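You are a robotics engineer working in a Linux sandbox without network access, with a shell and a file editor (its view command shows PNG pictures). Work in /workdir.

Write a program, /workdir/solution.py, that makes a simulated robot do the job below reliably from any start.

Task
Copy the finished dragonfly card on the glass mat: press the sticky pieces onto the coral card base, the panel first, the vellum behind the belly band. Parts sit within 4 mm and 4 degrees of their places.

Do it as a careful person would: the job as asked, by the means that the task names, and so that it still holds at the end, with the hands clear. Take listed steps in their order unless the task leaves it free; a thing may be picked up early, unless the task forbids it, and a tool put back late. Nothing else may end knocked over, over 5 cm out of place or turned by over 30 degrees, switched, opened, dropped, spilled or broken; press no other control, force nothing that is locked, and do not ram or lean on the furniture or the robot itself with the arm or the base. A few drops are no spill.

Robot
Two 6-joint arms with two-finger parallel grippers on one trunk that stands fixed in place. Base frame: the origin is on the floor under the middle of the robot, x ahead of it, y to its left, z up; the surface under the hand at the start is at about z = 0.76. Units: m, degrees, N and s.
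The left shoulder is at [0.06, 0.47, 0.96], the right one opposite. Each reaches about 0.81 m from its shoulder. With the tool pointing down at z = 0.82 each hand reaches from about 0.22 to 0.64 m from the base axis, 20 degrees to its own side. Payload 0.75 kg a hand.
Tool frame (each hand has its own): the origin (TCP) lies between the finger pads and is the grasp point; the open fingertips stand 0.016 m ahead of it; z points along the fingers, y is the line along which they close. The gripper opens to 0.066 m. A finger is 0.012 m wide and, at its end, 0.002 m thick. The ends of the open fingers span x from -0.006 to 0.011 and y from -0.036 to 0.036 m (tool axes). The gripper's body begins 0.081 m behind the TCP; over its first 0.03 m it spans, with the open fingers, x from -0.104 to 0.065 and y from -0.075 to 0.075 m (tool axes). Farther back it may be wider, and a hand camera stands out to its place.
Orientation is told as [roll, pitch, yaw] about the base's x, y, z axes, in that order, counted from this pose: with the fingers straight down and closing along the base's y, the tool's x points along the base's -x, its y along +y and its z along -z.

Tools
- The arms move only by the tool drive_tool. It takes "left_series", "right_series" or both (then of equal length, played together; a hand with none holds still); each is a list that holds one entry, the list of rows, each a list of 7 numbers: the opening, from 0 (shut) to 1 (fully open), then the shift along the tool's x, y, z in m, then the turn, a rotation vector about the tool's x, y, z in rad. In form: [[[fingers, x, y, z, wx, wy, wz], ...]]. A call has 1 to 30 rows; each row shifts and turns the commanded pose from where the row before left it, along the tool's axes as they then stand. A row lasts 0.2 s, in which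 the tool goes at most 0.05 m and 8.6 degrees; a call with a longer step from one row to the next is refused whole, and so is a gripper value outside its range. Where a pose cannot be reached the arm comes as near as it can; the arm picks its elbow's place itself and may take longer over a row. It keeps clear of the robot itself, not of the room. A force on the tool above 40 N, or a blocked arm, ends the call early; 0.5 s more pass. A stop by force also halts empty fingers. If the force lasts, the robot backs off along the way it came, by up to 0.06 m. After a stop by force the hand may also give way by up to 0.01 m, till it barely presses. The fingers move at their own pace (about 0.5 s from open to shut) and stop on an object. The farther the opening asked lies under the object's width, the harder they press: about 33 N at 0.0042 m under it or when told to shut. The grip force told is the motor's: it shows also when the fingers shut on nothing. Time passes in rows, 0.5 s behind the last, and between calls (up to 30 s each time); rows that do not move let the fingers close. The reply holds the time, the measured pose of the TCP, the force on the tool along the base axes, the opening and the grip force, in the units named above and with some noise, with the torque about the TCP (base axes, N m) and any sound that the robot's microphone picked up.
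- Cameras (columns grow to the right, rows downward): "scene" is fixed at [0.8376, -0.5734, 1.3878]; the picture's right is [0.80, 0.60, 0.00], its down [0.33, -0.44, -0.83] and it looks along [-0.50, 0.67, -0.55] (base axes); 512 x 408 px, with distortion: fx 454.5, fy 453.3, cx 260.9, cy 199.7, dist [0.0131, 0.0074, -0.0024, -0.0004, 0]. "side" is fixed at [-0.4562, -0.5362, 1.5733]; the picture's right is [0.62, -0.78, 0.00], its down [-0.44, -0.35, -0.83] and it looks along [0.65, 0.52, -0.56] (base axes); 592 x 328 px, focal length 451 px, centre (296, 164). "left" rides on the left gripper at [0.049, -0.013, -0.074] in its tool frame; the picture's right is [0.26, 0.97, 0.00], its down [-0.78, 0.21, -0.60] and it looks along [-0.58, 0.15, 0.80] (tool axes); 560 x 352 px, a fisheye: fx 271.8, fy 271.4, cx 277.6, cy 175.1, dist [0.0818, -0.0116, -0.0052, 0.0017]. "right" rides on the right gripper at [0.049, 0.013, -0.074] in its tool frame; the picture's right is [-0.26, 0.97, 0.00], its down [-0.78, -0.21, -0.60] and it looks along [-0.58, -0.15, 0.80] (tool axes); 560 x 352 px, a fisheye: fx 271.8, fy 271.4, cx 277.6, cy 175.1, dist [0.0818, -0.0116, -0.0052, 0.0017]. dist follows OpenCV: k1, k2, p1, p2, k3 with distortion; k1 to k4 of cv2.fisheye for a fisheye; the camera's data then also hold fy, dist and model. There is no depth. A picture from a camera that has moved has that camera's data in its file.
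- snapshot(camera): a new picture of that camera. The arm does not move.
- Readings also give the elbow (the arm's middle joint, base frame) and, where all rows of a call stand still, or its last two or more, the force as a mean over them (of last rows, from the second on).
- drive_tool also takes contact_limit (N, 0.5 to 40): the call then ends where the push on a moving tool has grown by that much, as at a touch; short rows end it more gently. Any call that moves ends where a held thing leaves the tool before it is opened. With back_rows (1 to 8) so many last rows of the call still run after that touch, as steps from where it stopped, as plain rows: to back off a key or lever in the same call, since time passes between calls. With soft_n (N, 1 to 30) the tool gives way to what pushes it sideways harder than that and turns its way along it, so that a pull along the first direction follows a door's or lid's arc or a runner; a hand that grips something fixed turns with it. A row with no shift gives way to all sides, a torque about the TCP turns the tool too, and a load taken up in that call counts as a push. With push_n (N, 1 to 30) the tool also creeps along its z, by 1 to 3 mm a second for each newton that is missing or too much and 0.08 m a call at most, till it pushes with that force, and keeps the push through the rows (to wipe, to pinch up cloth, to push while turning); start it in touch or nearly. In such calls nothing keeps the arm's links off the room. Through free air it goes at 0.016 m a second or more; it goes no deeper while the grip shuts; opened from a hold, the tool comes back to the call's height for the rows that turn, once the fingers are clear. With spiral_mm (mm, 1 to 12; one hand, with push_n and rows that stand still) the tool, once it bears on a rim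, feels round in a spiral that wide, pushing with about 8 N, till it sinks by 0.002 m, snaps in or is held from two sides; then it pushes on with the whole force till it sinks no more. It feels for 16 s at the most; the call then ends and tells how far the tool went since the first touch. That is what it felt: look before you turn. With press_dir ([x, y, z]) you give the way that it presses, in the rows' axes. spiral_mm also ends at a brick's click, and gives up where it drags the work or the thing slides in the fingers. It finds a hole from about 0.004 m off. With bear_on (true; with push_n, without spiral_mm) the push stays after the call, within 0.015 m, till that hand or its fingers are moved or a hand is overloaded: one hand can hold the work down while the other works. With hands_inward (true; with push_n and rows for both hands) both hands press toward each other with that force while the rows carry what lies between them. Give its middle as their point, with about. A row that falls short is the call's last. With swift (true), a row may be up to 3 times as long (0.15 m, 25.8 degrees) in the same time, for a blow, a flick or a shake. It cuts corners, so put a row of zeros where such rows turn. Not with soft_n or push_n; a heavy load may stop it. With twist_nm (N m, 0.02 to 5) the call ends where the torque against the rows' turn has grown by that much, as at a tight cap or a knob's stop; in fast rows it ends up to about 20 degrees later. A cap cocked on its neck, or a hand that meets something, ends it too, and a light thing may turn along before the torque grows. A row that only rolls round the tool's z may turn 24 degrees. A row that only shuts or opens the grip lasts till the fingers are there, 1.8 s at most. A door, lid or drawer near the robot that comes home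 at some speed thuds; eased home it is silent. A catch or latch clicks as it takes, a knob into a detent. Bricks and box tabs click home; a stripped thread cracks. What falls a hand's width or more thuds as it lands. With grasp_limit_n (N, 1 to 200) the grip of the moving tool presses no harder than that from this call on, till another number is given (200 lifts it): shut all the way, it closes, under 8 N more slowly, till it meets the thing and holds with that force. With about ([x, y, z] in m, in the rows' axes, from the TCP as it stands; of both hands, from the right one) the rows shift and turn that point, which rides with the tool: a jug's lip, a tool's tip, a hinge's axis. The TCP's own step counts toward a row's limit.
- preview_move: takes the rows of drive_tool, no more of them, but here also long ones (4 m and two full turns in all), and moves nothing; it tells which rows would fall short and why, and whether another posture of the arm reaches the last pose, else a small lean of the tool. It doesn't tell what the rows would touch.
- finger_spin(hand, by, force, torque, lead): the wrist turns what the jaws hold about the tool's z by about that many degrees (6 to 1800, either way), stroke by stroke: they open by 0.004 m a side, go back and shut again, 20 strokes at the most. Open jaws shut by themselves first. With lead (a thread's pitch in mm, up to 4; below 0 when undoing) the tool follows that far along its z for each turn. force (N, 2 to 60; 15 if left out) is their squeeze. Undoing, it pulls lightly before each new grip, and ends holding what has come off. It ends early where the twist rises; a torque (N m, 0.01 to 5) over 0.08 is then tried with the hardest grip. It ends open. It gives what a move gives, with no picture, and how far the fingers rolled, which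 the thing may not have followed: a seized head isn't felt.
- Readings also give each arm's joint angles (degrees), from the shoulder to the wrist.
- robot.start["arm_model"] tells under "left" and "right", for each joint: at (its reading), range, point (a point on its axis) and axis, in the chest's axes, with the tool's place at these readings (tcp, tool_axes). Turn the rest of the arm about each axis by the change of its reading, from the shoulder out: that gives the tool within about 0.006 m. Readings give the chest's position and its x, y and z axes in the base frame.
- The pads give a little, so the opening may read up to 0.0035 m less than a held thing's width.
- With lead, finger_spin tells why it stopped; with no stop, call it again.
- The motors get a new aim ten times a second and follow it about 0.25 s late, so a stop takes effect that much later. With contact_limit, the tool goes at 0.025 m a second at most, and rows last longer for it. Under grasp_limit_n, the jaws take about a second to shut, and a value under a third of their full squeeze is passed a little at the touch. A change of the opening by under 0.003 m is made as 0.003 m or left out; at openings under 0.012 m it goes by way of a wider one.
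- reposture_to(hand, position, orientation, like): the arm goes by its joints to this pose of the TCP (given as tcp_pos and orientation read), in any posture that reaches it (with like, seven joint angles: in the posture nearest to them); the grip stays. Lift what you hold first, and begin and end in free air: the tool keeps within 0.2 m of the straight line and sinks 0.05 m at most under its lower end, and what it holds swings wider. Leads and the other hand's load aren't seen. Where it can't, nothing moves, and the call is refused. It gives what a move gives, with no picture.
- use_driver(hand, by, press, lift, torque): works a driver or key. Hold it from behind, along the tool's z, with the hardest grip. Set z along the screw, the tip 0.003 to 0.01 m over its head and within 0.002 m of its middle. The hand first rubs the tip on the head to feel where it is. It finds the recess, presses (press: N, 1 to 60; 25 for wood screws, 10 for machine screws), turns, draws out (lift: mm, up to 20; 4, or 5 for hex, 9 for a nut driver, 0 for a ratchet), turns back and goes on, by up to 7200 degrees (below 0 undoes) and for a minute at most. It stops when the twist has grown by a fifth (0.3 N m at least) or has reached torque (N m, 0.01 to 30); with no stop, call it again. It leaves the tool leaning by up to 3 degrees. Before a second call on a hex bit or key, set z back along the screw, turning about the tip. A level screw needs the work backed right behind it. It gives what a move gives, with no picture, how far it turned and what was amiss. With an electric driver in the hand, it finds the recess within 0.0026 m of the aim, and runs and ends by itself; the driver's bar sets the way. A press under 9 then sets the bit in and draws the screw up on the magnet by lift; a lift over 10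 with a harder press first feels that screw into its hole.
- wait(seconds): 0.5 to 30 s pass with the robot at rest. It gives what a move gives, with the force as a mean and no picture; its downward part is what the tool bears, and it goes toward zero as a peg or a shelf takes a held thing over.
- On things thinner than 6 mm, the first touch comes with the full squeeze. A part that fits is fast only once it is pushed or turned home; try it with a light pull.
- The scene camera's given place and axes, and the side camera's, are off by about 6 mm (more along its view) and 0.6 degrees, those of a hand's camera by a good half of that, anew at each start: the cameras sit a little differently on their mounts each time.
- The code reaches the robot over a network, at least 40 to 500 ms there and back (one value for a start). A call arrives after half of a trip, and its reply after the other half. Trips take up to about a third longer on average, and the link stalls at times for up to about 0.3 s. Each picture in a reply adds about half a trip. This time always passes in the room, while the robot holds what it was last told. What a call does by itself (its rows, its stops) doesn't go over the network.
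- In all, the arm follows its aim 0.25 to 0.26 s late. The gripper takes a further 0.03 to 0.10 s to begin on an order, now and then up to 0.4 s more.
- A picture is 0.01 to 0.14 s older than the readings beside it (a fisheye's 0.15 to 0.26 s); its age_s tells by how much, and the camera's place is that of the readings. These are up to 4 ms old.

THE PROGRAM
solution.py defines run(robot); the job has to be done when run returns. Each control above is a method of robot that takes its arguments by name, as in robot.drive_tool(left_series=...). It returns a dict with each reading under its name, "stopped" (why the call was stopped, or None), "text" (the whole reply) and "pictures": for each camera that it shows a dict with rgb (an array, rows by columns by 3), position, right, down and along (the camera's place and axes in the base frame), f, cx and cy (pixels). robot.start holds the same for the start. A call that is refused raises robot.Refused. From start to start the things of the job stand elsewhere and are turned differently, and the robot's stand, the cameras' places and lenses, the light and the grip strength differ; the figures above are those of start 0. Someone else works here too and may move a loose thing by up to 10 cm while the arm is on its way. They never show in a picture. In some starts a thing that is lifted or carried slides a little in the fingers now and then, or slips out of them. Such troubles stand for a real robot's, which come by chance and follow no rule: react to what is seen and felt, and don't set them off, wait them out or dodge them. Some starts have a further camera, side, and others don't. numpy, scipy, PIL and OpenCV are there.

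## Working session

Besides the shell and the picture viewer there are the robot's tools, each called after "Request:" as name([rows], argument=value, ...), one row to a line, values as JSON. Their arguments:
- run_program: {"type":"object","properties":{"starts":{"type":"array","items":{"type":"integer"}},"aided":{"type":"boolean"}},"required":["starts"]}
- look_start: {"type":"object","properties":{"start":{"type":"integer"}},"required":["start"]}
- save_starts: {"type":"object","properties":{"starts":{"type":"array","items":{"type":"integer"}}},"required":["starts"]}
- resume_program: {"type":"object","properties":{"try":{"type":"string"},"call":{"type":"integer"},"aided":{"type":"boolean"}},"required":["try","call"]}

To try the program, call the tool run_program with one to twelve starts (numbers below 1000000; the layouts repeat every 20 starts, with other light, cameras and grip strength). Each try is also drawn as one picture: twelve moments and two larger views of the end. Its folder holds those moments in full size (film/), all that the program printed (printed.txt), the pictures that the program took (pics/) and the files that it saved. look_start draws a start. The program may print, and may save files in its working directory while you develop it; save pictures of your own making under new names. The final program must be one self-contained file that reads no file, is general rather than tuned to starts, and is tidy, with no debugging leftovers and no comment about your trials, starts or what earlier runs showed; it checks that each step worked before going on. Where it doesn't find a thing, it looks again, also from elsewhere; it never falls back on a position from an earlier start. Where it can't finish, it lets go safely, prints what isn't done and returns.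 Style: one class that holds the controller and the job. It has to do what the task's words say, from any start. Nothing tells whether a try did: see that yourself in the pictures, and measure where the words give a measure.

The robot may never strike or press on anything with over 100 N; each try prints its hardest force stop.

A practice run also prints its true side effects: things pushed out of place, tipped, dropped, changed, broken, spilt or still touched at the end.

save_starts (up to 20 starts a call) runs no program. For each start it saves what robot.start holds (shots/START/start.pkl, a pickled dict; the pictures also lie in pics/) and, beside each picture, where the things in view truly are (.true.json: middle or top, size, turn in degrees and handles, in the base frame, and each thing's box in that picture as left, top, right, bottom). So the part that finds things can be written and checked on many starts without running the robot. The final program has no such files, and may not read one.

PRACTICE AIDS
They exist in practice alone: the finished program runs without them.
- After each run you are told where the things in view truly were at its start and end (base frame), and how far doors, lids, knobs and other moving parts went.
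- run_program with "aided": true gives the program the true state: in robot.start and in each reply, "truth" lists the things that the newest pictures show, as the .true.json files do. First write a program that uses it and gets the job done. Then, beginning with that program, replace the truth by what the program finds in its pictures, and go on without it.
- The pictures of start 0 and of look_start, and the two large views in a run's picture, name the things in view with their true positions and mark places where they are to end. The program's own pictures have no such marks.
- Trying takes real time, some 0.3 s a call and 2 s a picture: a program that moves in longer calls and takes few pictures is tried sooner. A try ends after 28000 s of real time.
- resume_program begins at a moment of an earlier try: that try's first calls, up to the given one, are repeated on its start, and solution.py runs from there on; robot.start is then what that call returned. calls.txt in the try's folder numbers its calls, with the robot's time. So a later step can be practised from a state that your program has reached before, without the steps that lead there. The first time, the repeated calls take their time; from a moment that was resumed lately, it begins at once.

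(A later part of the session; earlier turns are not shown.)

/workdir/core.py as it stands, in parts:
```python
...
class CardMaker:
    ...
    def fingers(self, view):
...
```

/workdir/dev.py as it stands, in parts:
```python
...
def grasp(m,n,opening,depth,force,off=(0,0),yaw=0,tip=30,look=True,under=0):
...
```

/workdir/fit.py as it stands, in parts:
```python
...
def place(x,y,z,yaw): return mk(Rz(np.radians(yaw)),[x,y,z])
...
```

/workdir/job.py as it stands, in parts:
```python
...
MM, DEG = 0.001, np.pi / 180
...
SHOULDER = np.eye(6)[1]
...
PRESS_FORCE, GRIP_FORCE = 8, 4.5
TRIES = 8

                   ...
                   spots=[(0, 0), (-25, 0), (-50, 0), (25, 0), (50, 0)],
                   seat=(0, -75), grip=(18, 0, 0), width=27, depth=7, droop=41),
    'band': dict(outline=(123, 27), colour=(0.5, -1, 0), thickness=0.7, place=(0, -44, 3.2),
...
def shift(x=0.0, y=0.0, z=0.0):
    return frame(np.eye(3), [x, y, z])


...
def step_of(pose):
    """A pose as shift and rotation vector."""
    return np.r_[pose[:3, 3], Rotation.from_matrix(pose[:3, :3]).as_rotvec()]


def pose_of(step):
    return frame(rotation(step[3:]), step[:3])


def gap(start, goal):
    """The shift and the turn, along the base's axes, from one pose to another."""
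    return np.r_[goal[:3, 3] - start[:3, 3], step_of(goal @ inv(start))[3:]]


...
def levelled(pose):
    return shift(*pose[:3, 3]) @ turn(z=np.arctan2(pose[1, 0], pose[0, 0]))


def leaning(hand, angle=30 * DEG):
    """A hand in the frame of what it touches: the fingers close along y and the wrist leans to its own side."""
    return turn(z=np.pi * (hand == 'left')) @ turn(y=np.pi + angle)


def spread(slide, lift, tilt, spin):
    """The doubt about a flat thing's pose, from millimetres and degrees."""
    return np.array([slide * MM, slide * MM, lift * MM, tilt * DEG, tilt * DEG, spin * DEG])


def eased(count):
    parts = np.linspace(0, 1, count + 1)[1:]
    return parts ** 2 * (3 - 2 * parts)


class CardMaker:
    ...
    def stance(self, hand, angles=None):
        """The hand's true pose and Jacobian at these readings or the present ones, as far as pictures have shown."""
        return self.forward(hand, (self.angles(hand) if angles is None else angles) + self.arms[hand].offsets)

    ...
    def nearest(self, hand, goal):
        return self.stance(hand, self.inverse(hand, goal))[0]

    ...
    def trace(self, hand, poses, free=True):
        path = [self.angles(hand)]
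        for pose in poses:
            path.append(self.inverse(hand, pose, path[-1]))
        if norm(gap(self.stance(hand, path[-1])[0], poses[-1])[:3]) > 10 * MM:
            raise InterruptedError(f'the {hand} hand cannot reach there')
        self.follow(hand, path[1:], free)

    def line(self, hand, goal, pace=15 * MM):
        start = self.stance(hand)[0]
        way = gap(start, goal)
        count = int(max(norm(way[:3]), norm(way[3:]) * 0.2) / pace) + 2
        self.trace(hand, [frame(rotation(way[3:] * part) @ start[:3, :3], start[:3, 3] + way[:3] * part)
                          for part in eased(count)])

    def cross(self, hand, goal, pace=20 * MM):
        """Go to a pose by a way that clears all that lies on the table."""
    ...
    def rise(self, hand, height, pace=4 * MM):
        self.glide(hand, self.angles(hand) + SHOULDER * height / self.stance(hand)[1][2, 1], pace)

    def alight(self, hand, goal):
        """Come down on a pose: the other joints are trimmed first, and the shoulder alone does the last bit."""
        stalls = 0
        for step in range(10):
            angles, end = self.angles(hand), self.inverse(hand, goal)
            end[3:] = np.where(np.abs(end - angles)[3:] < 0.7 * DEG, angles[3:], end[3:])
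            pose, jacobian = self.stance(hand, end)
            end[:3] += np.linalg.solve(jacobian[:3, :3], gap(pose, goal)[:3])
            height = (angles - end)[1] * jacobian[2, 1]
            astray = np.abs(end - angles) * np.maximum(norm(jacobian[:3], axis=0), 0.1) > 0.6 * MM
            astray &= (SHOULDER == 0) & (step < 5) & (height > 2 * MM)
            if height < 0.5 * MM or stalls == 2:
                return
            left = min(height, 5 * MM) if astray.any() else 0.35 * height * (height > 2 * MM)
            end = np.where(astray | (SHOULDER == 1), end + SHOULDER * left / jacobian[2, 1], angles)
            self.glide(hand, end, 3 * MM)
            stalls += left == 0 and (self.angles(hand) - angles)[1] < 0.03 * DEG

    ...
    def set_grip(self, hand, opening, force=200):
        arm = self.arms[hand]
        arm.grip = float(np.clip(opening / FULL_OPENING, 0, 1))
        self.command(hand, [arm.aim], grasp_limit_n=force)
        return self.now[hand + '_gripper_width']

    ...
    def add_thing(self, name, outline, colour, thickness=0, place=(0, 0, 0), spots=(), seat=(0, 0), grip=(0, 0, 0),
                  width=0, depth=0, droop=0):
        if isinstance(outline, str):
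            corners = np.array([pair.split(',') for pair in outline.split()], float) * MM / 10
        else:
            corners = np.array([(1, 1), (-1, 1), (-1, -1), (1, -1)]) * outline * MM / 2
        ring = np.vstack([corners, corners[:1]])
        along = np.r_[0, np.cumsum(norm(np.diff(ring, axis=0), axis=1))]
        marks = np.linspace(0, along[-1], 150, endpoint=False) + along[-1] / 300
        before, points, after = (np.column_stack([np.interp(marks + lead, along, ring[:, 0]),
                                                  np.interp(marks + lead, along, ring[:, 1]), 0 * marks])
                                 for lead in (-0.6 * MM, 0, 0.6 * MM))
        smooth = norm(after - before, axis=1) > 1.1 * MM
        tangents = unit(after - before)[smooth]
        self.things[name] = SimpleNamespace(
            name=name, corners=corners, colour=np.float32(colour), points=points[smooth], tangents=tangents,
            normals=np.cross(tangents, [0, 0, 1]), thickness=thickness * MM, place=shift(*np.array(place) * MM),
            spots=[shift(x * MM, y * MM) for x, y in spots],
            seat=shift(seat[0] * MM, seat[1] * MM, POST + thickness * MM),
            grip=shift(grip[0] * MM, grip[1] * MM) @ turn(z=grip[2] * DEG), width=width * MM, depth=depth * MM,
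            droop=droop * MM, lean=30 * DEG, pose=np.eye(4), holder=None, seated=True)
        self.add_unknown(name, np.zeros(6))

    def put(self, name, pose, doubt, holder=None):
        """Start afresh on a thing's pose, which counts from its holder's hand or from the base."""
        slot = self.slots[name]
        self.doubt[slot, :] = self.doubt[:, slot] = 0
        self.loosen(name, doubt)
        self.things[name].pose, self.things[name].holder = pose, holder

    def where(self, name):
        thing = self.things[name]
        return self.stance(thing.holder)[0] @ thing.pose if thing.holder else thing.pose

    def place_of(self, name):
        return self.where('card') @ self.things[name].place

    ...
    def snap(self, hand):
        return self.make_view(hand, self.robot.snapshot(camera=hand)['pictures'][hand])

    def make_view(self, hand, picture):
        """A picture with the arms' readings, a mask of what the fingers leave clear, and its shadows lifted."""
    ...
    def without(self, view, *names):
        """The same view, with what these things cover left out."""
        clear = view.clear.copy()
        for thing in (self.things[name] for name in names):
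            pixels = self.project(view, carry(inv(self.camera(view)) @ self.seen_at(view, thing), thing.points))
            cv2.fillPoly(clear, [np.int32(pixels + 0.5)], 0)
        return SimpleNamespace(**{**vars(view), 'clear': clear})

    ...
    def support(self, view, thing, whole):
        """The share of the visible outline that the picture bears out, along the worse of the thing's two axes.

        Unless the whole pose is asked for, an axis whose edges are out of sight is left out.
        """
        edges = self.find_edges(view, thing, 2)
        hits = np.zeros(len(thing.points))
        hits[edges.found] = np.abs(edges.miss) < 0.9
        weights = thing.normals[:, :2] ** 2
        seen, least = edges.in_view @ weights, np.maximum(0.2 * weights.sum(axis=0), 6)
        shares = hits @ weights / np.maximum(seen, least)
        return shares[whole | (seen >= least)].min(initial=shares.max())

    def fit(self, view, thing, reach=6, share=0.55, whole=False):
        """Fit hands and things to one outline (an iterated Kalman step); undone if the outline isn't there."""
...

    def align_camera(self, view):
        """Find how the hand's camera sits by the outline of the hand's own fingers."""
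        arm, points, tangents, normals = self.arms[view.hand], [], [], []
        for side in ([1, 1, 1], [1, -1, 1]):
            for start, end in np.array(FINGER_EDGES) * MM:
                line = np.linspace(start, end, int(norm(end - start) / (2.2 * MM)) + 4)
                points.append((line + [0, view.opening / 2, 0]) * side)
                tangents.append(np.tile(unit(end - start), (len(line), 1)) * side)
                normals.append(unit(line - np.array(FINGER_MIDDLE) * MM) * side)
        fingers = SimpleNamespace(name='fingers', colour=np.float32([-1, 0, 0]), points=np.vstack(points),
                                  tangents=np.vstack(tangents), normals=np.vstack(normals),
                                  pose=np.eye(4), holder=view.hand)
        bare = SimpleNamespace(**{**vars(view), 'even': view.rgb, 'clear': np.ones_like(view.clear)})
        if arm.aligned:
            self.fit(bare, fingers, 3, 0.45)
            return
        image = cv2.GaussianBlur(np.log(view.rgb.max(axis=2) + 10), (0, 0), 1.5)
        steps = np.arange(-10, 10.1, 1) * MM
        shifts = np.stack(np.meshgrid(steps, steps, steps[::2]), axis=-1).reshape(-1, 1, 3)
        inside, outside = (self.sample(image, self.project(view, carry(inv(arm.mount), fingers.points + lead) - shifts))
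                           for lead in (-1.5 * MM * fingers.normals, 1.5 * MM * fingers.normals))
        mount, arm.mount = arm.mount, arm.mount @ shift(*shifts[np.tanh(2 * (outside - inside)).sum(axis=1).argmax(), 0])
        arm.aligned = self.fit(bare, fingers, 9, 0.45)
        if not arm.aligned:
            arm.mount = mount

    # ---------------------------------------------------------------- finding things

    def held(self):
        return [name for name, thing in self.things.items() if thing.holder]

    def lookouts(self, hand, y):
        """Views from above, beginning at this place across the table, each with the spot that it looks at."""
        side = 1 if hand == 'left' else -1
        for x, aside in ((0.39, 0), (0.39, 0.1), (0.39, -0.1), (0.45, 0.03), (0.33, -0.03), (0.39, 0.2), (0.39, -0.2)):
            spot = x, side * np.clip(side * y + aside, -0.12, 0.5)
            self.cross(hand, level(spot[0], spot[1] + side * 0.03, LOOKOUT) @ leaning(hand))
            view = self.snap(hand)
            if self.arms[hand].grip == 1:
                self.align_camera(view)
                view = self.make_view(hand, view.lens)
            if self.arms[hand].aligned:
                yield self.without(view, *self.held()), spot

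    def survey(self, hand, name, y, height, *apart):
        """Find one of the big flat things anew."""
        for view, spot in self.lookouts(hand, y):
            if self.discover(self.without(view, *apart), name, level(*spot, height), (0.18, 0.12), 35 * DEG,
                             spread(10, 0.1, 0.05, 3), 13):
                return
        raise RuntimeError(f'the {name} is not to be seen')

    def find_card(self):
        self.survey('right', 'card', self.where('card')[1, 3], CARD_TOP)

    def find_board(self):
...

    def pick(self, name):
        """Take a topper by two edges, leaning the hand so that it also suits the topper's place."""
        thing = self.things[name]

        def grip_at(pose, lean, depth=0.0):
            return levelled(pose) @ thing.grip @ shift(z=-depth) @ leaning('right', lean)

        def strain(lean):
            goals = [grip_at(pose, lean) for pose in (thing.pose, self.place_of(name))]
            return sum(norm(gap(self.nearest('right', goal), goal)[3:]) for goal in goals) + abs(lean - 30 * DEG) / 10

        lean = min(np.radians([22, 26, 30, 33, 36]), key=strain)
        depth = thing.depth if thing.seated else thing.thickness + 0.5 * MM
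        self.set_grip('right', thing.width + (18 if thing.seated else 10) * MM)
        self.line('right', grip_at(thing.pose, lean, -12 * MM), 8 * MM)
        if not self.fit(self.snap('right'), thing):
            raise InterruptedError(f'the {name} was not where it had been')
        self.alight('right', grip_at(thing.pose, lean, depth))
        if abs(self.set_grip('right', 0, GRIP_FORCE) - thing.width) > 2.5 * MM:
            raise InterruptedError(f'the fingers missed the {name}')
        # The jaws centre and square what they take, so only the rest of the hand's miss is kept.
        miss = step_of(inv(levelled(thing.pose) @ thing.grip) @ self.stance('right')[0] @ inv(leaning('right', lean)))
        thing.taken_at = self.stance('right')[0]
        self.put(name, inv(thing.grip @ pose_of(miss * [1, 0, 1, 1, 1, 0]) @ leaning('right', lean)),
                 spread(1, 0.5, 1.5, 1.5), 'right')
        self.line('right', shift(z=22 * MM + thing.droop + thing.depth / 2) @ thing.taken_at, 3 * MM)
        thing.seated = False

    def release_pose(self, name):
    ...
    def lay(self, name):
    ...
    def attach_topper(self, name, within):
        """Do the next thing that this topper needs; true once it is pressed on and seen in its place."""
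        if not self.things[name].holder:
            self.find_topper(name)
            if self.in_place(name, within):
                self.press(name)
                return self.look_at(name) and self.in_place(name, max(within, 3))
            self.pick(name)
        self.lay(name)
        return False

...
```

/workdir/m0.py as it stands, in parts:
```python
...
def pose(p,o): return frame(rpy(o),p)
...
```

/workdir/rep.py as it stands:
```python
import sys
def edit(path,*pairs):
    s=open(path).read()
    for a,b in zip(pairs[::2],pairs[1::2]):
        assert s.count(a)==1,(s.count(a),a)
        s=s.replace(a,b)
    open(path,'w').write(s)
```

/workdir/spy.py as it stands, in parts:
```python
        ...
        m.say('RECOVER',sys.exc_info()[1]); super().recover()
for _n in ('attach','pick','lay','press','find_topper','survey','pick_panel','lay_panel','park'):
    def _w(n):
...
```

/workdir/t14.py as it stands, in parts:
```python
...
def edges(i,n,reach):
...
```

View /workdir/v/a.png

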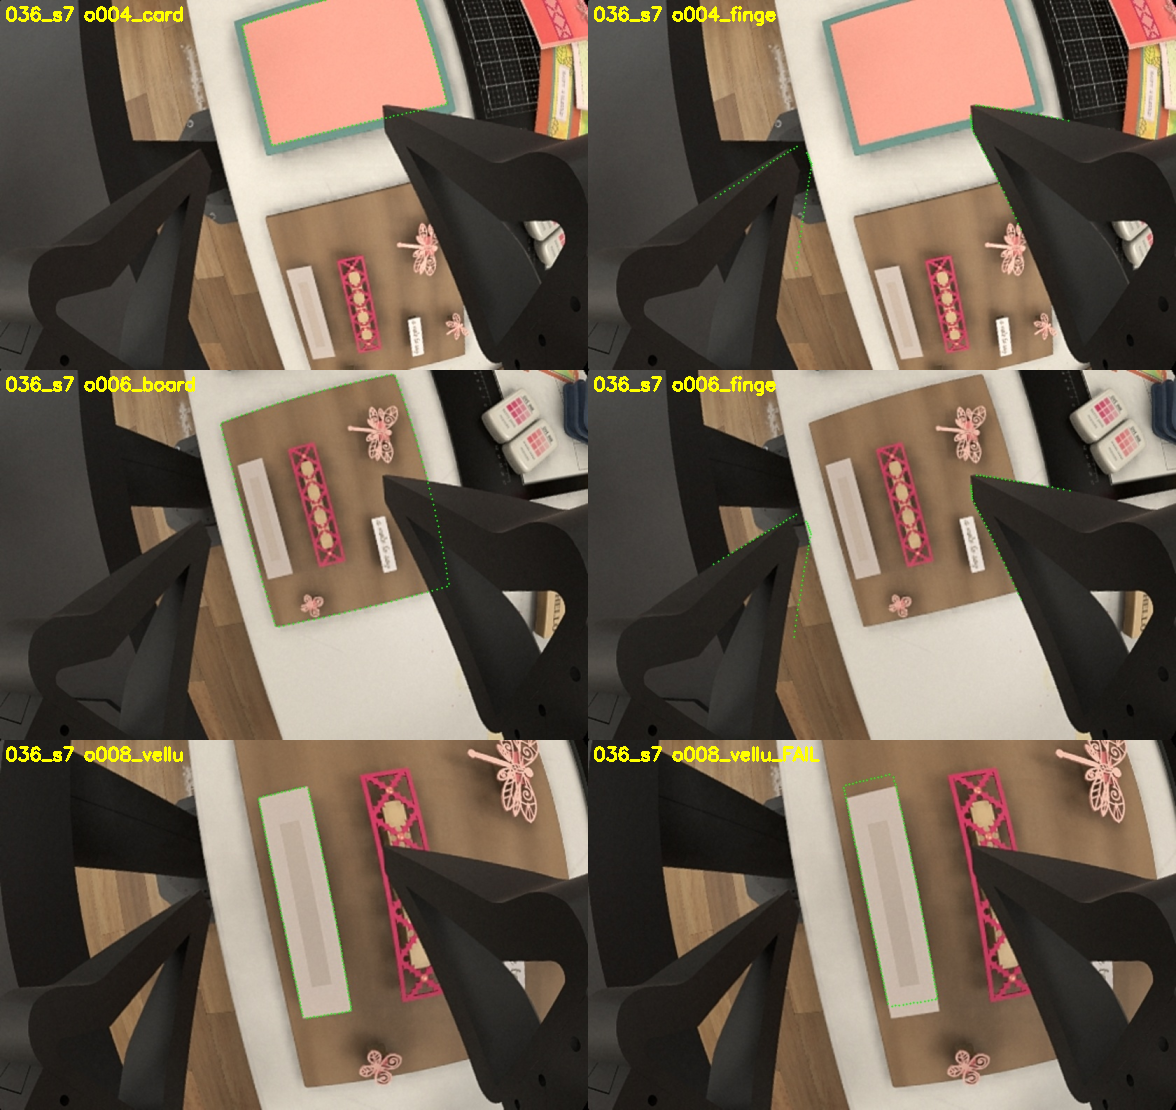

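```bash
cd /workdir; cat e26.py; for d in runs/035_*; do echo $d; cat $d/printed.txt; done; grep -h "fingers" runs/03[456]*/notes.txt | cut -c1-40 | awk '{printf "%s ", $6} END {print ""}'
```

```text
def counter():
    import os
    n=int(open('/workdir/counter').read()); open('/workdir/counter','w').write(str(n+1)); return n
def run(robot):
    spy=Spy(robot); m=Dev(spy); spy.m=m; h='right'; n='vellum'
    try:
        k={(0.296,-0.127):0}.get(None,None)
        try: k=counter()
        except Exception as e: print(e); k=0
        m.reposture('left', level(0.38, 0.3, LOOKOUT + 0.03) @ leaning('left')); m.reposture('right', level(0.39, -0.03, LOOKOUT) @ leaning('right'))
        m.find_card(); m.find_board(); m.find_topper(n); t=m.things[n]
        def tv():
            v=spy.truth[TN[n]]; b=spy.truth[TN['board']]; return f"{v['centre'][1]} t{v['tilt']} {v['foot_top_z']} | {b['centre'][1]} t{b['tilt']} {b['foot_top_z'][1]}"
        def peel(x,depth,F,path,back=False):
            P=levelled(t.pose); G=lambda dx,dz:P@shift((x+dx)*MM,0,(dz-depth)*MM)@leaning(h)
            m.set_grip(h,.045); m.line(h,G(0,depth+12)); m.alight(h,G(0,0)); m.set_grip(h,0,F); print('PEEL',k,x,depth,F,m.now['right_grasp_force'],tv())
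            for dx,dz in path:
                m.line(h,G(dx,dz),3*MM); print('  ',fmt((inv(G(0,0)@inv(leaning(h)))@m.stance(h)[0])[[0,2],3]/MM,0),m.now['right_gripper_width'],tv())
            if back:
                for dx,dz in path[::-3]: m.line(h,G(dx,dz),3*MM)
                m.alight(h,G(0,1)); m.set_grip(h,.045,F); m.rise(h,.025); print(' back',tv())
        Z=(3,6,9,12,16,20,25,30,40,55,70,90)
        if k==0:
            peel(47,10,5,[(-z*z/200,z) for z in Z[:7]],True); m.look_at(n); peel(0,8,5,[(0,z) for z in Z[:8]])
        if k==1: peel(18,9,8,[(0,z) for z in Z])
        if k==2: peel(18,9,5,[(-z*.35,z) for z in Z])
        if k==3: peel(28,9,5,[(-z*.35,z) for z in Z])
    except InterruptedError as e: print(e,tv())
    finally: spy.dump()
runs/035_start0
PEEL 1 18 9 8 8.2 -0.126 t0 [0.782, 0.783] | -0.133 t0 0.782
   [1 1] 0.0268 -0.127 t0 [0.782, 0.783] | -0.134 t0 0.782
   [2 3] 0.0268 -0.129 t1 [0.783, 0.785] | -0.135 t1 0.784
   [-2 12] 0.0268 -0.126 t38 [0.781, 0.795] | -0.135 t0 0.782
   [-0 13] 0.0268 -0.127 t12 [0.778, 0.795] | -0.135 t0 0.782
   [-0 16] 0.0268 -0.127 t14 [0.777, 0.799] | -0.135 t0 0.782
   [0 20] 0.0268 -0.128 t17 [0.776, 0.802] | -0.135 t0 0.782
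   [-0 26] 0.0268 -0.129 t21 [0.776, 0.809] | -0.135 t0 0.782
   [0 30] 0.0268 -0.131 t23 [0.777, 0.813] | -0.135 t0 0.782
   [-1 40] 0.0268 -0.132 t28 [0.779, 0.822] | -0.135 t0 0.782
   [2 54] 0.0268 -0.139 t34 [0.784, 0.837] | -0.135 t0 0.782
   [0 70] 0.0268 -0.137 t33 [0.8, 0.853] | -0.135 t0 0.782
   [-2 91] 0.0268 -0.135 t33 [0.822, 0.874] | -0.135 t0 0.782
runs/035_start20
PEEL 2 18 9 5 6.5 -0.126 t0 [0.782, 0.784] | -0.133 t0 0.783
   [-0 1] 0.0267 -0.125 t3 [0.78, 0.785] | -0.133 t0 0.782
   [-3 6] 0.0267 -0.123 t1 [0.779, 0.79] | -0.133 t0 0.782
   [-2 8] 0.0267 -0.124 t9 [0.778, 0.792] | -0.133 t0 0.782
   [-4 13] 0.0267 -0.122 t13 [0.776, 0.796] | -0.133 t0 0.782
   [-4 16] 0.0267 -0.123 t15 [0.775, 0.799] | -0.133 t0 0.782
   [-6 19] 0.0267 -0.122 t17 [0.773, 0.802] | -0.133 t0 0.782
   [-9 25] 0.0267 -0.121 t23 [0.77, 0.809] | -0.133 t0 0.782
   [-12 31] 0.0267 -0.122 t28 [0.769, 0.815] | -0.133 t0 0.782
   [-14 40] 0.0267 -0.123 t33 [0.772, 0.823] | -0.133 t0 0.782
   [-19 55] 0.0267 -0.118 t33 [0.787, 0.839] | -0.133 t0 0.782
   [-25 70] 0.0267 -0.113 t36 [0.797, 0.853] | -0.133 t0 0.782
   [-32 91] 0.0267 -0.107 t36 [0.818, 0.874] | -0.133 t0 0.782
runs/035_start40
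PEEL 3 28 9 5 6.7 -0.127 t0 [0.782, 0.783] | -0.134 t0 0.782
   [-1 2] 0.0266 -0.127 t3 [0.781, 0.785] | -0.133 t0 0.782
   [-4 10] 0.0266 -0.124 t10 [0.778, 0.792] | -0.133 t0 0.782
   [-4 9] 0.0266 -0.125 t9 [0.778, 0.792] | -0.133 t0 0.782
   [-5 13] 0.0266 -0.124 t12 [0.777, 0.796] | -0.133 t0 0.782
   [-6 15] 0.0266 -0.123 t14 [0.776, 0.798] | -0.133 t0 0.782
   [-7 20] 0.0266 -0.124 t17 [0.774, 0.803] | -0.133 t0 0.782
   [-7 24] 0.0266 -0.124 t21 [0.773, 0.807] | -0.133 t0 0.782
   [-11 30] 0.0266 -0.123 t26 [0.771, 0.813] | -0.133 t0 0.782
   [-15 41] 0.0266 -0.124 t32 [0.772, 0.824] | -0.133 t0 0.782
   [-18 55] 0.0266 -0.122 t34 [0.784, 0.838] | -0.133 t0 0.782
   [-26 70] 0.0266 -0.114 t33 [0.801, 0.854] | -0.133 t0 0.782
   [-31 90] 0.0266 -0.109 t34 [0.82, 0.873] | -0.133 t0 0.782
runs/035_start60
PEEL 0 47 10 5 5.1 -0.127 t0 [0.782, 0.783] | -0.134 t0 0.782
   [1 2] 0.0266 -0.127 t1 [0.781, 0.786] | -0.134 t0 0.782
   [0 6] 0.0266 -0.127 t4 [0.781, 0.789] | -0.134 t0 0.782
   [-0 9] 0.0266 -0.127 t2 [0.782, 0.79] | -0.134 t0 0.782
   [-1 12] 0.0266 -0.126 t10 [0.781, 0.794] | -0.134 t0 0.782
   [-0 15] 0.0266 -0.127 t14 [0.78, 0.797] | -0.134 t0 0.782
   [-2 21] 0.0266 -0.126 t18 [0.778, 0.803] | -0.134 t0 0.782
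   [-2 24] 0.0266 -0.126 t21 [0.777, 0.806] | -0.134 t0 0.782
 back -0.126 t2 [0.781, 0.784] | -0.134 t0 0.782
PEEL 0 0 8 5 5.2 -0.127 t2 [0.781, 0.784] | -0.134 t0 0.782
   [-1 3] 0.0269 -0.126 t2 [0.779, 0.787] | -0.135 t0 0.782
   [-1 7] 0.0269 -0.127 t2 [0.777, 0.791] | -0.135 t0 0.782
   [-1 9] 0.0269 -0.127 t2 [0.776, 0.793] | -0.135 t0 0.782
   [-1 12] 0.0269 -0.127 t2 [0.776, 0.796] | -0.135 t0 0.782
   [-0 17] 0.0269 -0.127 t2 [0.775, 0.801] | -0.135 t0 0.782
   [1 19] 0.0269 -0.129 t2 [0.776, 0.804] | -0.135 t0 0.782
   [1 24] 0.0269 -0.129 t2 [0.78, 0.808] | -0.135 t0 0.782
   [0 30] 0.0269 -0.128 t2 [0.786, 0.814] | -0.135 t0 0.782
0.62 0.77 0.73 the the the 0.61 0.72 0.62 0.72 0.64 0.76 0.65 0.82 0.64 0.76 0.68 0.82 0.64 0.79 0.58 0.85 0.49 0.54 0.61 0.79 
```

```bash
cd /workdir; cp job.py job_v1.py; python3 - <<'EOF'
from rep import edit
edit('job.py',
"""                   seat=(0, -75), grip=(18, 0, 0), width=27, depth=7, droop=41),""",
"""                   seat=(0, -75), grip=(0, 0, 0), width=27, depth=8, droop=28),""",
"""            astray &= (SHOULDER == 0) & (step < 5) & (height > 2 * MM)
            if height < 0.5 * MM or stalls == 2:
                return
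            left = min(height, 5 * MM) if astray.any() else 0.35 * height * (height > 2 * MM)
""",
"""            clearance = gap(goal, self.stance(hand)[0])[2]
            astray &= (SHOULDER == 0) & (step < 5) & (clearance > 2 * MM)
            if height < 0.5 * MM and not astray.any() or stalls == 2:
                return
            left = min(clearance, 5 * MM) if astray.any() else 0.35 * height * (height > 2 * MM)
""",
"""            normals=np.cross(tangents, [0, 0, 1]), thickness=thickness * MM, place=shift(*np.array(place) * MM),
""","""            normals=np.cross(tangents, [0, 0, 1]), sides=tangents[:, :2] ** 2,
            thickness=thickness * MM, place=shift(*np.array(place) * MM),
""",
"""pose=np.eye(4), holder=None, seated=True)""","""pose=np.eye(4), holder=None, seated=True, stuck=droop > 0, taken_at=None)""",
"""        weights = thing.normals[:, :2] ** 2
        seen, least = edges.in_view @ weights, np.maximum(0.2 * weights.sum(axis=0), 6)
        shares = hits @ weights / np.maximum(seen, least)
""","""        seen, least = edges.in_view @ thing.sides, np.maximum(0.2 * thing.sides.sum(axis=0), 6)
        shares = hits @ thing.sides / np.maximum(seen, least)
""",
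'''    def align_camera(self, view):
        """Find how the hand's camera sits by the outline of the hand's own fingers."""
''','''    def align_camera(self, view):
        """Find how the hand's camera sits by the outline of the hand's own fingers before something bright."""
''',
"""                                  pose=np.eye(4), holder=view.hand)
        bare = SimpleNamespace(**{**vars(view), 'even': view.rgb, 'clear': np.ones_like(view.clear)})
        if arm.aligned:
            self.fit(bare, fingers, 3, 0.45)
            return
""","""                                  pose=np.eye(4), holder=view.hand)
        fingers.sides = np.repeat(np.eye(2), len(fingers.points) // 2, axis=0)
        bare = SimpleNamespace(**{**vars(view), 'even': view.rgb, 'clear': np.ones_like(view.clear)})
""",
"""        arm.aligned = self.fit(bare, fingers, 9, 0.45)
""","""        arm.aligned = self.fit(bare, fingers, 9, 0.55, whole=True)
""",
"""            view = self.snap(hand)
            if self.arms[hand].grip == 1:
                self.align_camera(view)
                view = self.make_view(hand, view.lens)
            if self.arms[hand].aligned:
                yield self.without(view, *self.held()), spot
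""","""            yield self.without(self.snap(hand), *self.held()), spot
""",
"""                             spread(10, 0.1, 0.05, 3), 13):
                return
        raise RuntimeError(f'the {name} is not to be seen')
""","""                             spread(10, 0.1, 0.05, 3), 13):
                if self.arms[hand].aligned:
                    return
                self.cross(hand, shift(z=45 * MM) @ self.where(name) @ leaning(hand))
                self.align_camera(self.snap(hand))
        raise RuntimeError(f'the {name} is not to be seen')
""")
EOF
grep -n "def lookouts" -A12 job.py
```

```text
634:    def lookouts(self, hand, y):
635-        """Views from above, beginning at this place across the table, each with the spot that it looks at."""
636-        side = 1 if hand == 'left' else -1
637-        for x, aside in ((0.39, 0), (0.39, 0.1), (0.39, -0.1), (0.45, 0.03), (0.33, -0.03), (0.39, 0.2), (0.39, -0.2)):
638-            spot = x, side * np.clip(side * y + aside, -0.12, 0.5)
639-            self.cross(hand, level(spot[0], spot[1] + side * 0.03, LOOKOUT) @ leaning(hand))
640-            yield self.without(self.snap(hand), *self.held()), spot
641-
642-    def survey(self, hand, name, y, height, *apart):
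643-        """Find one of the big flat things anew."""
644-        for view, spot in self.lookouts(hand, y):
645-            if self.discover(self.without(view, *apart), name, level(*spot, height), (0.18, 0.12), 35 * DEG,
646-                             spread(10, 0.1, 0.05, 3), 13):
```

```bash
cd /workdir; python3 - <<'EOF'
from rep import edit
edit('job.py',
"""                self.align_camera(self.snap(hand))
        raise""","""                if self.align_camera(self.snap(hand)):
                    return self.survey(hand, name, self.where(name)[1, 3], height, *apart)
        raise""",
"""        if not arm.aligned:
            arm.mount = mount
""","""        if not arm.aligned:
            arm.mount = mount
        return arm.aligned
""",
'''    def pick(self, name):
        """Take a topper by two edges, leaning the hand so that it also suits the topper's place."""
        thing = self.things[name]

        def grip_at(pose, lean, depth=0.0):
            return levelled(pose) @ thing.grip @ shift(z=-depth) @ leaning('right', lean)

        def strain(lean):
            goals = [grip_at(pose, lean) for pose in (thing.pose, self.place_of(name))]
            return sum(norm(gap(self.nearest('right', goal), goal)[3:]) for goal in goals) + abs(lean - 30 * DEG) / 10

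        lean = min(np.radians([22, 26, 30, 33, 36]), key=strain)
        depth = thing.depth if thing.seated else thing.thickness + 0.5 * MM
        self.set_grip('right', thing.width + (18 if thing.seated else 10) * MM)
        self.line('right', grip_at(thing.pose, lean, -12 * MM), 8 * MM)
        if not self.fit(self.snap('right'), thing):
            raise InterruptedError(f'the {name} was not where it had been')
        self.alight('right', grip_at(thing.pose, lean, depth))
        if abs(self.set_grip('right', 0, GRIP_FORCE) - thing.width) > 2.5 * MM:
            raise InterruptedError(f'the fingers missed the {name}')
        # The jaws centre and square what they take, so only the rest of the hand's miss is kept.
        miss = step_of(inv(levelled(thing.pose) @ thing.grip) @ self.stance('right')[0] @ inv(leaning('right', lean)))
        thing.taken_at = self.stance('right')[0]
        self.put(name, inv(thing.grip @ pose_of(miss * [1, 0, 1, 1, 1, 0]) @ leaning('right', lean)),
                 spread(1, 0.5, 1.5, 1.5), 'right')
        self.line('right', shift(z=22 * MM + thing.droop + thing.depth / 2) @ thing.taken_at, 3 * MM)
        thing.seated = False
''','''    def grasp(self, name, grip, lean):
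        """Shut the fingers on two edges of a topper; grip is a frame on its top."""
        thing = self.things[name]
        depth = thing.depth if thing.seated else thing.thickness + 0.5 * MM
        self.set_grip('right', thing.width + (18 if thing.seated else 10) * MM)
        self.line('right', levelled(thing.pose) @ grip @ shift(z=12 * MM) @ leaning('right', lean), 8 * MM)
        if not self.fit(self.snap('right'), thing):
            raise InterruptedError(f'the {name} was not where it had been')
        self.alight('right', levelled(thing.pose) @ grip @ shift(z=-depth) @ leaning('right', lean))
        if abs(self.set_grip('right', 0, GRIP_FORCE) - thing.width) > 2.5 * MM:
            raise InterruptedError(f'the fingers missed the {name}')

    def peel(self, name):
        """The limp strip clings to its post: raise it by one end till it comes off, and lay it back."""
        thing = self.things[name]
        self.grasp(name, shift(47 * MM, 0, -2 * MM), 30 * DEG)
        start, along = self.stance('right')[0], thing.pose[:3, 0]
        for heights in (24 * MM * eased(16), 24 * MM - 23 * MM * eased(8)):
            self.trace('right', [shift(*-along * 5 * height ** 2) @ shift(z=height) @ start for height in heights])
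        self.set_grip('right', thing.width + 18 * MM, GRIP_FORCE)
        self.rise('right', 25 * MM)
        thing.stuck = False

    def pick(self, name):
        """Take a topper, leaning the hand so that it also suits the topper's place."""
        thing = self.things[name]

        def strain(lean):
            goals = [levelled(pose) @ thing.grip @ leaning('right', lean) for pose in (thing.pose, self.place_of(name))]
            return sum(norm(gap(self.nearest('right', goal), goal)[3:]) for goal in goals) + abs(lean - 30 * DEG) / 10

        lean = min(np.radians([22, 26, 30, 33, 36]), key=strain)
        self.grasp(name, thing.grip, lean)
        # The jaws centre and square what they take, so only the rest of the hand's miss is kept.
        miss = step_of(inv(levelled(thing.pose) @ thing.grip) @ self.stance('right')[0] @ inv(leaning('right', lean)))
        thing.taken_at, thing.stuck = self.stance('right')[0], thing.droop > 0
        self.put(name, inv(thing.grip @ pose_of(miss * [1, 0, 1, 1, 1, 0]) @ leaning('right', lean)),
                 spread(1, 0.5, 1.5, 1.5), 'right')
        self.line('right', shift(z=22 * MM + thing.droop + thing.depth / 2) @ thing.taken_at, 3 * MM)
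        thing.seated = False
''',
"""            self.pick(name)
        self.lay(name)
""","""            if self.things[name].seated and self.things[name].stuck:
                self.peel(name)
                return False
            self.pick(name)
        self.lay(name)
""",
"TRIES = 8","TRIES = 10")
edit('spy.py',"'attach','pick',","'attach','peel','pick',")
EOF
cat job.py spy.py > solution.py
```

```text
(no output)
```

Request:
run_program(starts=[0,7], aided=true)

```text
start 0: the program ran to its end; ended at 643 s after 269 calls; force stops 0; side effects: none; picture: runs/037_start0/film.png
truly, at the start (base frame, m): embossed coral panel middle [0.377, 0.284, 0.799], turned -90.0 degrees; vellum strip middle [0.296, -0.127, 0.782], turned -95.0 degrees; pearled belly band middle [0.351, -0.132, 0.783], turned -95.0 degrees; sentiment label middle [0.401, -0.192, 0.783], turned -95.0 degrees; die-cut butterfly middle [0.312, -0.227, 0.784], turned -95.0 degrees; small dragonfly middle [0.45, -0.194, 0.784], turned -95.0 degrees; large dragonfly middle [0.432, -0.088, 0.784], turned -95.0 degrees; topper board middle [0.371, -0.134, 0.771], turned -95.0 degrees; coral card base middle [0.385, 0.1, 0.777], turned -90.0 degrees; card platform middle [0.385, 0.1, 0.769], turned -90.0 degrees; yellow blending tool middle [0.56, -0.255, 0.796], turned -90.0 degrees; pink dye pad lid middle [0.586, -0.105, 0.778], turned -67.0 degrees; pink dye ink pad middle [0.586, -0.105, 0.773], turned -67.0 degrees; coral dye pad lid middle [0.602, -0.143, 0.778], turned -67.0 degrees; panel board middle [0.377, 0.284, 0.779], turned -90.0 degrees; coral dye ink pad middle [0.602, -0.143, 0.773], turned -67.0 degrees
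truly, at the end (base frame, m): embossed coral panel middle [0.385, 0.1, 0.779], turned -90.0 degrees; vellum strip middle [0.296, -0.117, 0.782], turned -98.0 degrees; pearled belly band middle [0.349, -0.126, 0.783], turned -98.0 degrees; sentiment label middle [0.395, -0.188, 0.783], turned -98.0 degrees; die-cut butterfly middle [0.305, -0.219, 0.784], turned -98.0 degrees; small dragonfly middle [0.444, -0.193, 0.784], turned -98.0 degrees; large dragonfly middle [0.431, -0.086, 0.784], turned -98.0 degrees; topper board middle [0.369, -0.129, 0.771], turned -98.0 degrees; panel board middle [0.377, 0.284, 0.779], turned -90.0 degrees; pink dye pad lid middle [0.586, -0.105, 0.778], turned -67.0 degrees; pink dye ink pad middle [0.586, -0.105, 0.773], turned -67.0 degrees; coral card base middle [0.385, 0.099, 0.777], turned -90.0 degrees; yellow blending tool middle [0.56, -0.255, 0.796], turned -90.0 degrees; coral dye pad lid middle [0.602, -0.143, 0.778], turned -67.0 degrees; card platform middle [0.385, 0.1, 0.769], turned -90.0 degrees; coral dye ink pad middle [0.602, -0.143, 0.773], turned -67.0 degrees
truly, parts that move: leaf folder flap turns from 0 (shut) to 178 (open) degrees: -0 at the start, -0 to -0 on the way, -0 at the end; orange card flap turns from 0 (shut) to 178 (open) degrees: -0 at the start, -0 to -0 on the way, -0 at the end; flower folder flap turns from 0 (shut) to 178 (open) degrees: -0 at the start, -0 to -0 on the way, -0 at the end; peach card blank front turns from 0 (shut) to 178 (open) degrees: 2.4 at the start, 2.4 to 2.4 on the way, 2.4 at the end
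136 TRUTH MOVED topper board [0.374, -0.134, 0.771] -95.0 [0.368, -0.136, 0.798] -95.0
137 TRUTH MOVED topper board [0.368, -0.136, 0.798] -95.0 [0.369, -0.126, 0.771] -99.0
Working on the vellum: stopped in row 6 (right hand): the held thing left the tool; the commanded pose is now the measured one.
Working on the vellum: stopped in row 6 (right hand): the held thing left the tool; the commanded pose is now the measured one.
Working on the vellum: stopped in row 7 (right hand): the held thing left the tool; the commanded pose is now the measured one.
Working on the vellum: stopped in row 6 (right hand): the held thing left the tool; the commanded pose is now the measured one.
Working on the vellum: stopped in row 8 (right hand): the held thing left the tool; the commanded pose is now the measured one.
Working on the vellum: stopped in row 5 (right hand): the held thing left the tool; the commanded pose is now the measured one.
Working on the vellum: stopped in row 7 (right hand): the held thing left the tool; the commanded pose is now the measured one.
Working on the vellum: stopped in row 13 (right hand): the held thing left the tool; the commanded pose is now the measured one.
Working on the vellum: stopped in row 6 (right hand): the held thing left the tool; the commanded pose is now the measured one.
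Stopped: the vellum could not be brought to its place. Not done: vellum, band, large dragonfly, label, small dragonfly, butterfly.
270 calls 642.7 s

start 7: the program ran to its end; ended at 995 s after 494 calls; force stops 0; side effects: none; picture: runs/037_start7/film.png
truly, at the start (base frame, m): embossed coral panel middle [0.41, 0.285, 0.799], turned -99.0 degrees; vellum strip middle [0.341, -0.209, 0.782], turned -89.0 degrees; pearled belly band middle [0.396, -0.208, 0.783], turned -89.0 degrees; sentiment label middle [0.452, -0.262, 0.783], turned -89.0 degrees; die-cut butterfly middle [0.368, -0.307, 0.784], turned -89.0 degrees; small dragonfly middle [0.501, -0.259, 0.784], turned -89.0 degrees; large dragonfly middle [0.471, -0.155, 0.784], turned -89.0 degrees; coral card base middle [0.435, 0.05, 0.777], turned -90.0 degrees; card platform middle [0.435, 0.05, 0.769], turned -90.0 degrees; topper board middle [0.416, -0.207, 0.771], turned -89.0 degrees; panel board middle [0.41, 0.285, 0.779], turned -99.0 degrees; yellow blending tool middle [0.61, -0.305, 0.796], turned -90.0 degrees; pink dye pad lid middle [0.636, -0.156, 0.778], turned -68.0 degrees; pink dye ink pad middle [0.636, -0.156, 0.773], turned -68.0 degrees; coral dye pad lid middle [0.652, -0.194, 0.778], turned -68.0 degrees; coral dye ink pad middle [0.652, -0.194, 0.773], turned -68.0 degrees
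truly, at the end (base frame, m): embossed coral panel middle [0.436, 0.048, 0.779], turned -89.0 degrees; vellum strip middle [0.39, 0.048, 0.78], turned -89.0 degrees; pearled belly band middle [0.392, 0.049, 0.781], turned -90.0 degrees; sentiment label middle [0.483, 0.014, 0.781], turned -90.0 degrees; die-cut butterfly middle [0.492, 0.08, 0.782], turned -90.0 degrees; small dragonfly middle [0.447, 0.015, 0.782], turned -89.0 degrees; large dragonfly middle [0.407, 0.076, 0.783], turned -90.0 degrees; panel board middle [0.41, 0.286, 0.779], turned -99.0 degrees; topper board middle [0.415, -0.207, 0.771], turned -89.0 degrees; coral card base middle [0.435, 0.048, 0.777], turned -90.0 degrees; card platform middle [0.435, 0.048, 0.769], turned -90.0 degrees; pink dye pad lid middle [0.636, -0.156, 0.778], turned -68.0 degrees; yellow blending tool middle [0.61, -0.305, 0.796], turned -90.0 degrees; pink dye ink pad middle [0.636, -0.156, 0.773], turned -68.0 degrees; coral dye pad lid middle [0.652, -0.194, 0.778], turned -68.0 degrees; coral dye ink pad middle [0.652, -0.194, 0.773], turned -68.0 degrees
truly, parts that move: orange card flap turns from 0 (shut) to 178 (open) degrees: -0 at the start, -0 to -0 on the way, -0 at the end; leaf folder flap turns from 0 (shut) to 178 (open) degrees: -0 at the start, -0 to -0 on the way, -0 at the end; peach card blank front turns from 0 (shut) to 178 (open) degrees: 2.4 at the start, 2.4 to 2.4 on the way, 2.4 at the end; flower folder flap turns from 0 (shut) to 178 (open) degrees: -0 at the start, -0 to -0 on the way, -0 at the end; dragonfly greeting card front turns from 0 (shut) to 178 (open) degrees: -0 at the start, -0 to -0 on the way, -0 at the end
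The card is finished.
495 calls 995.1 s
```

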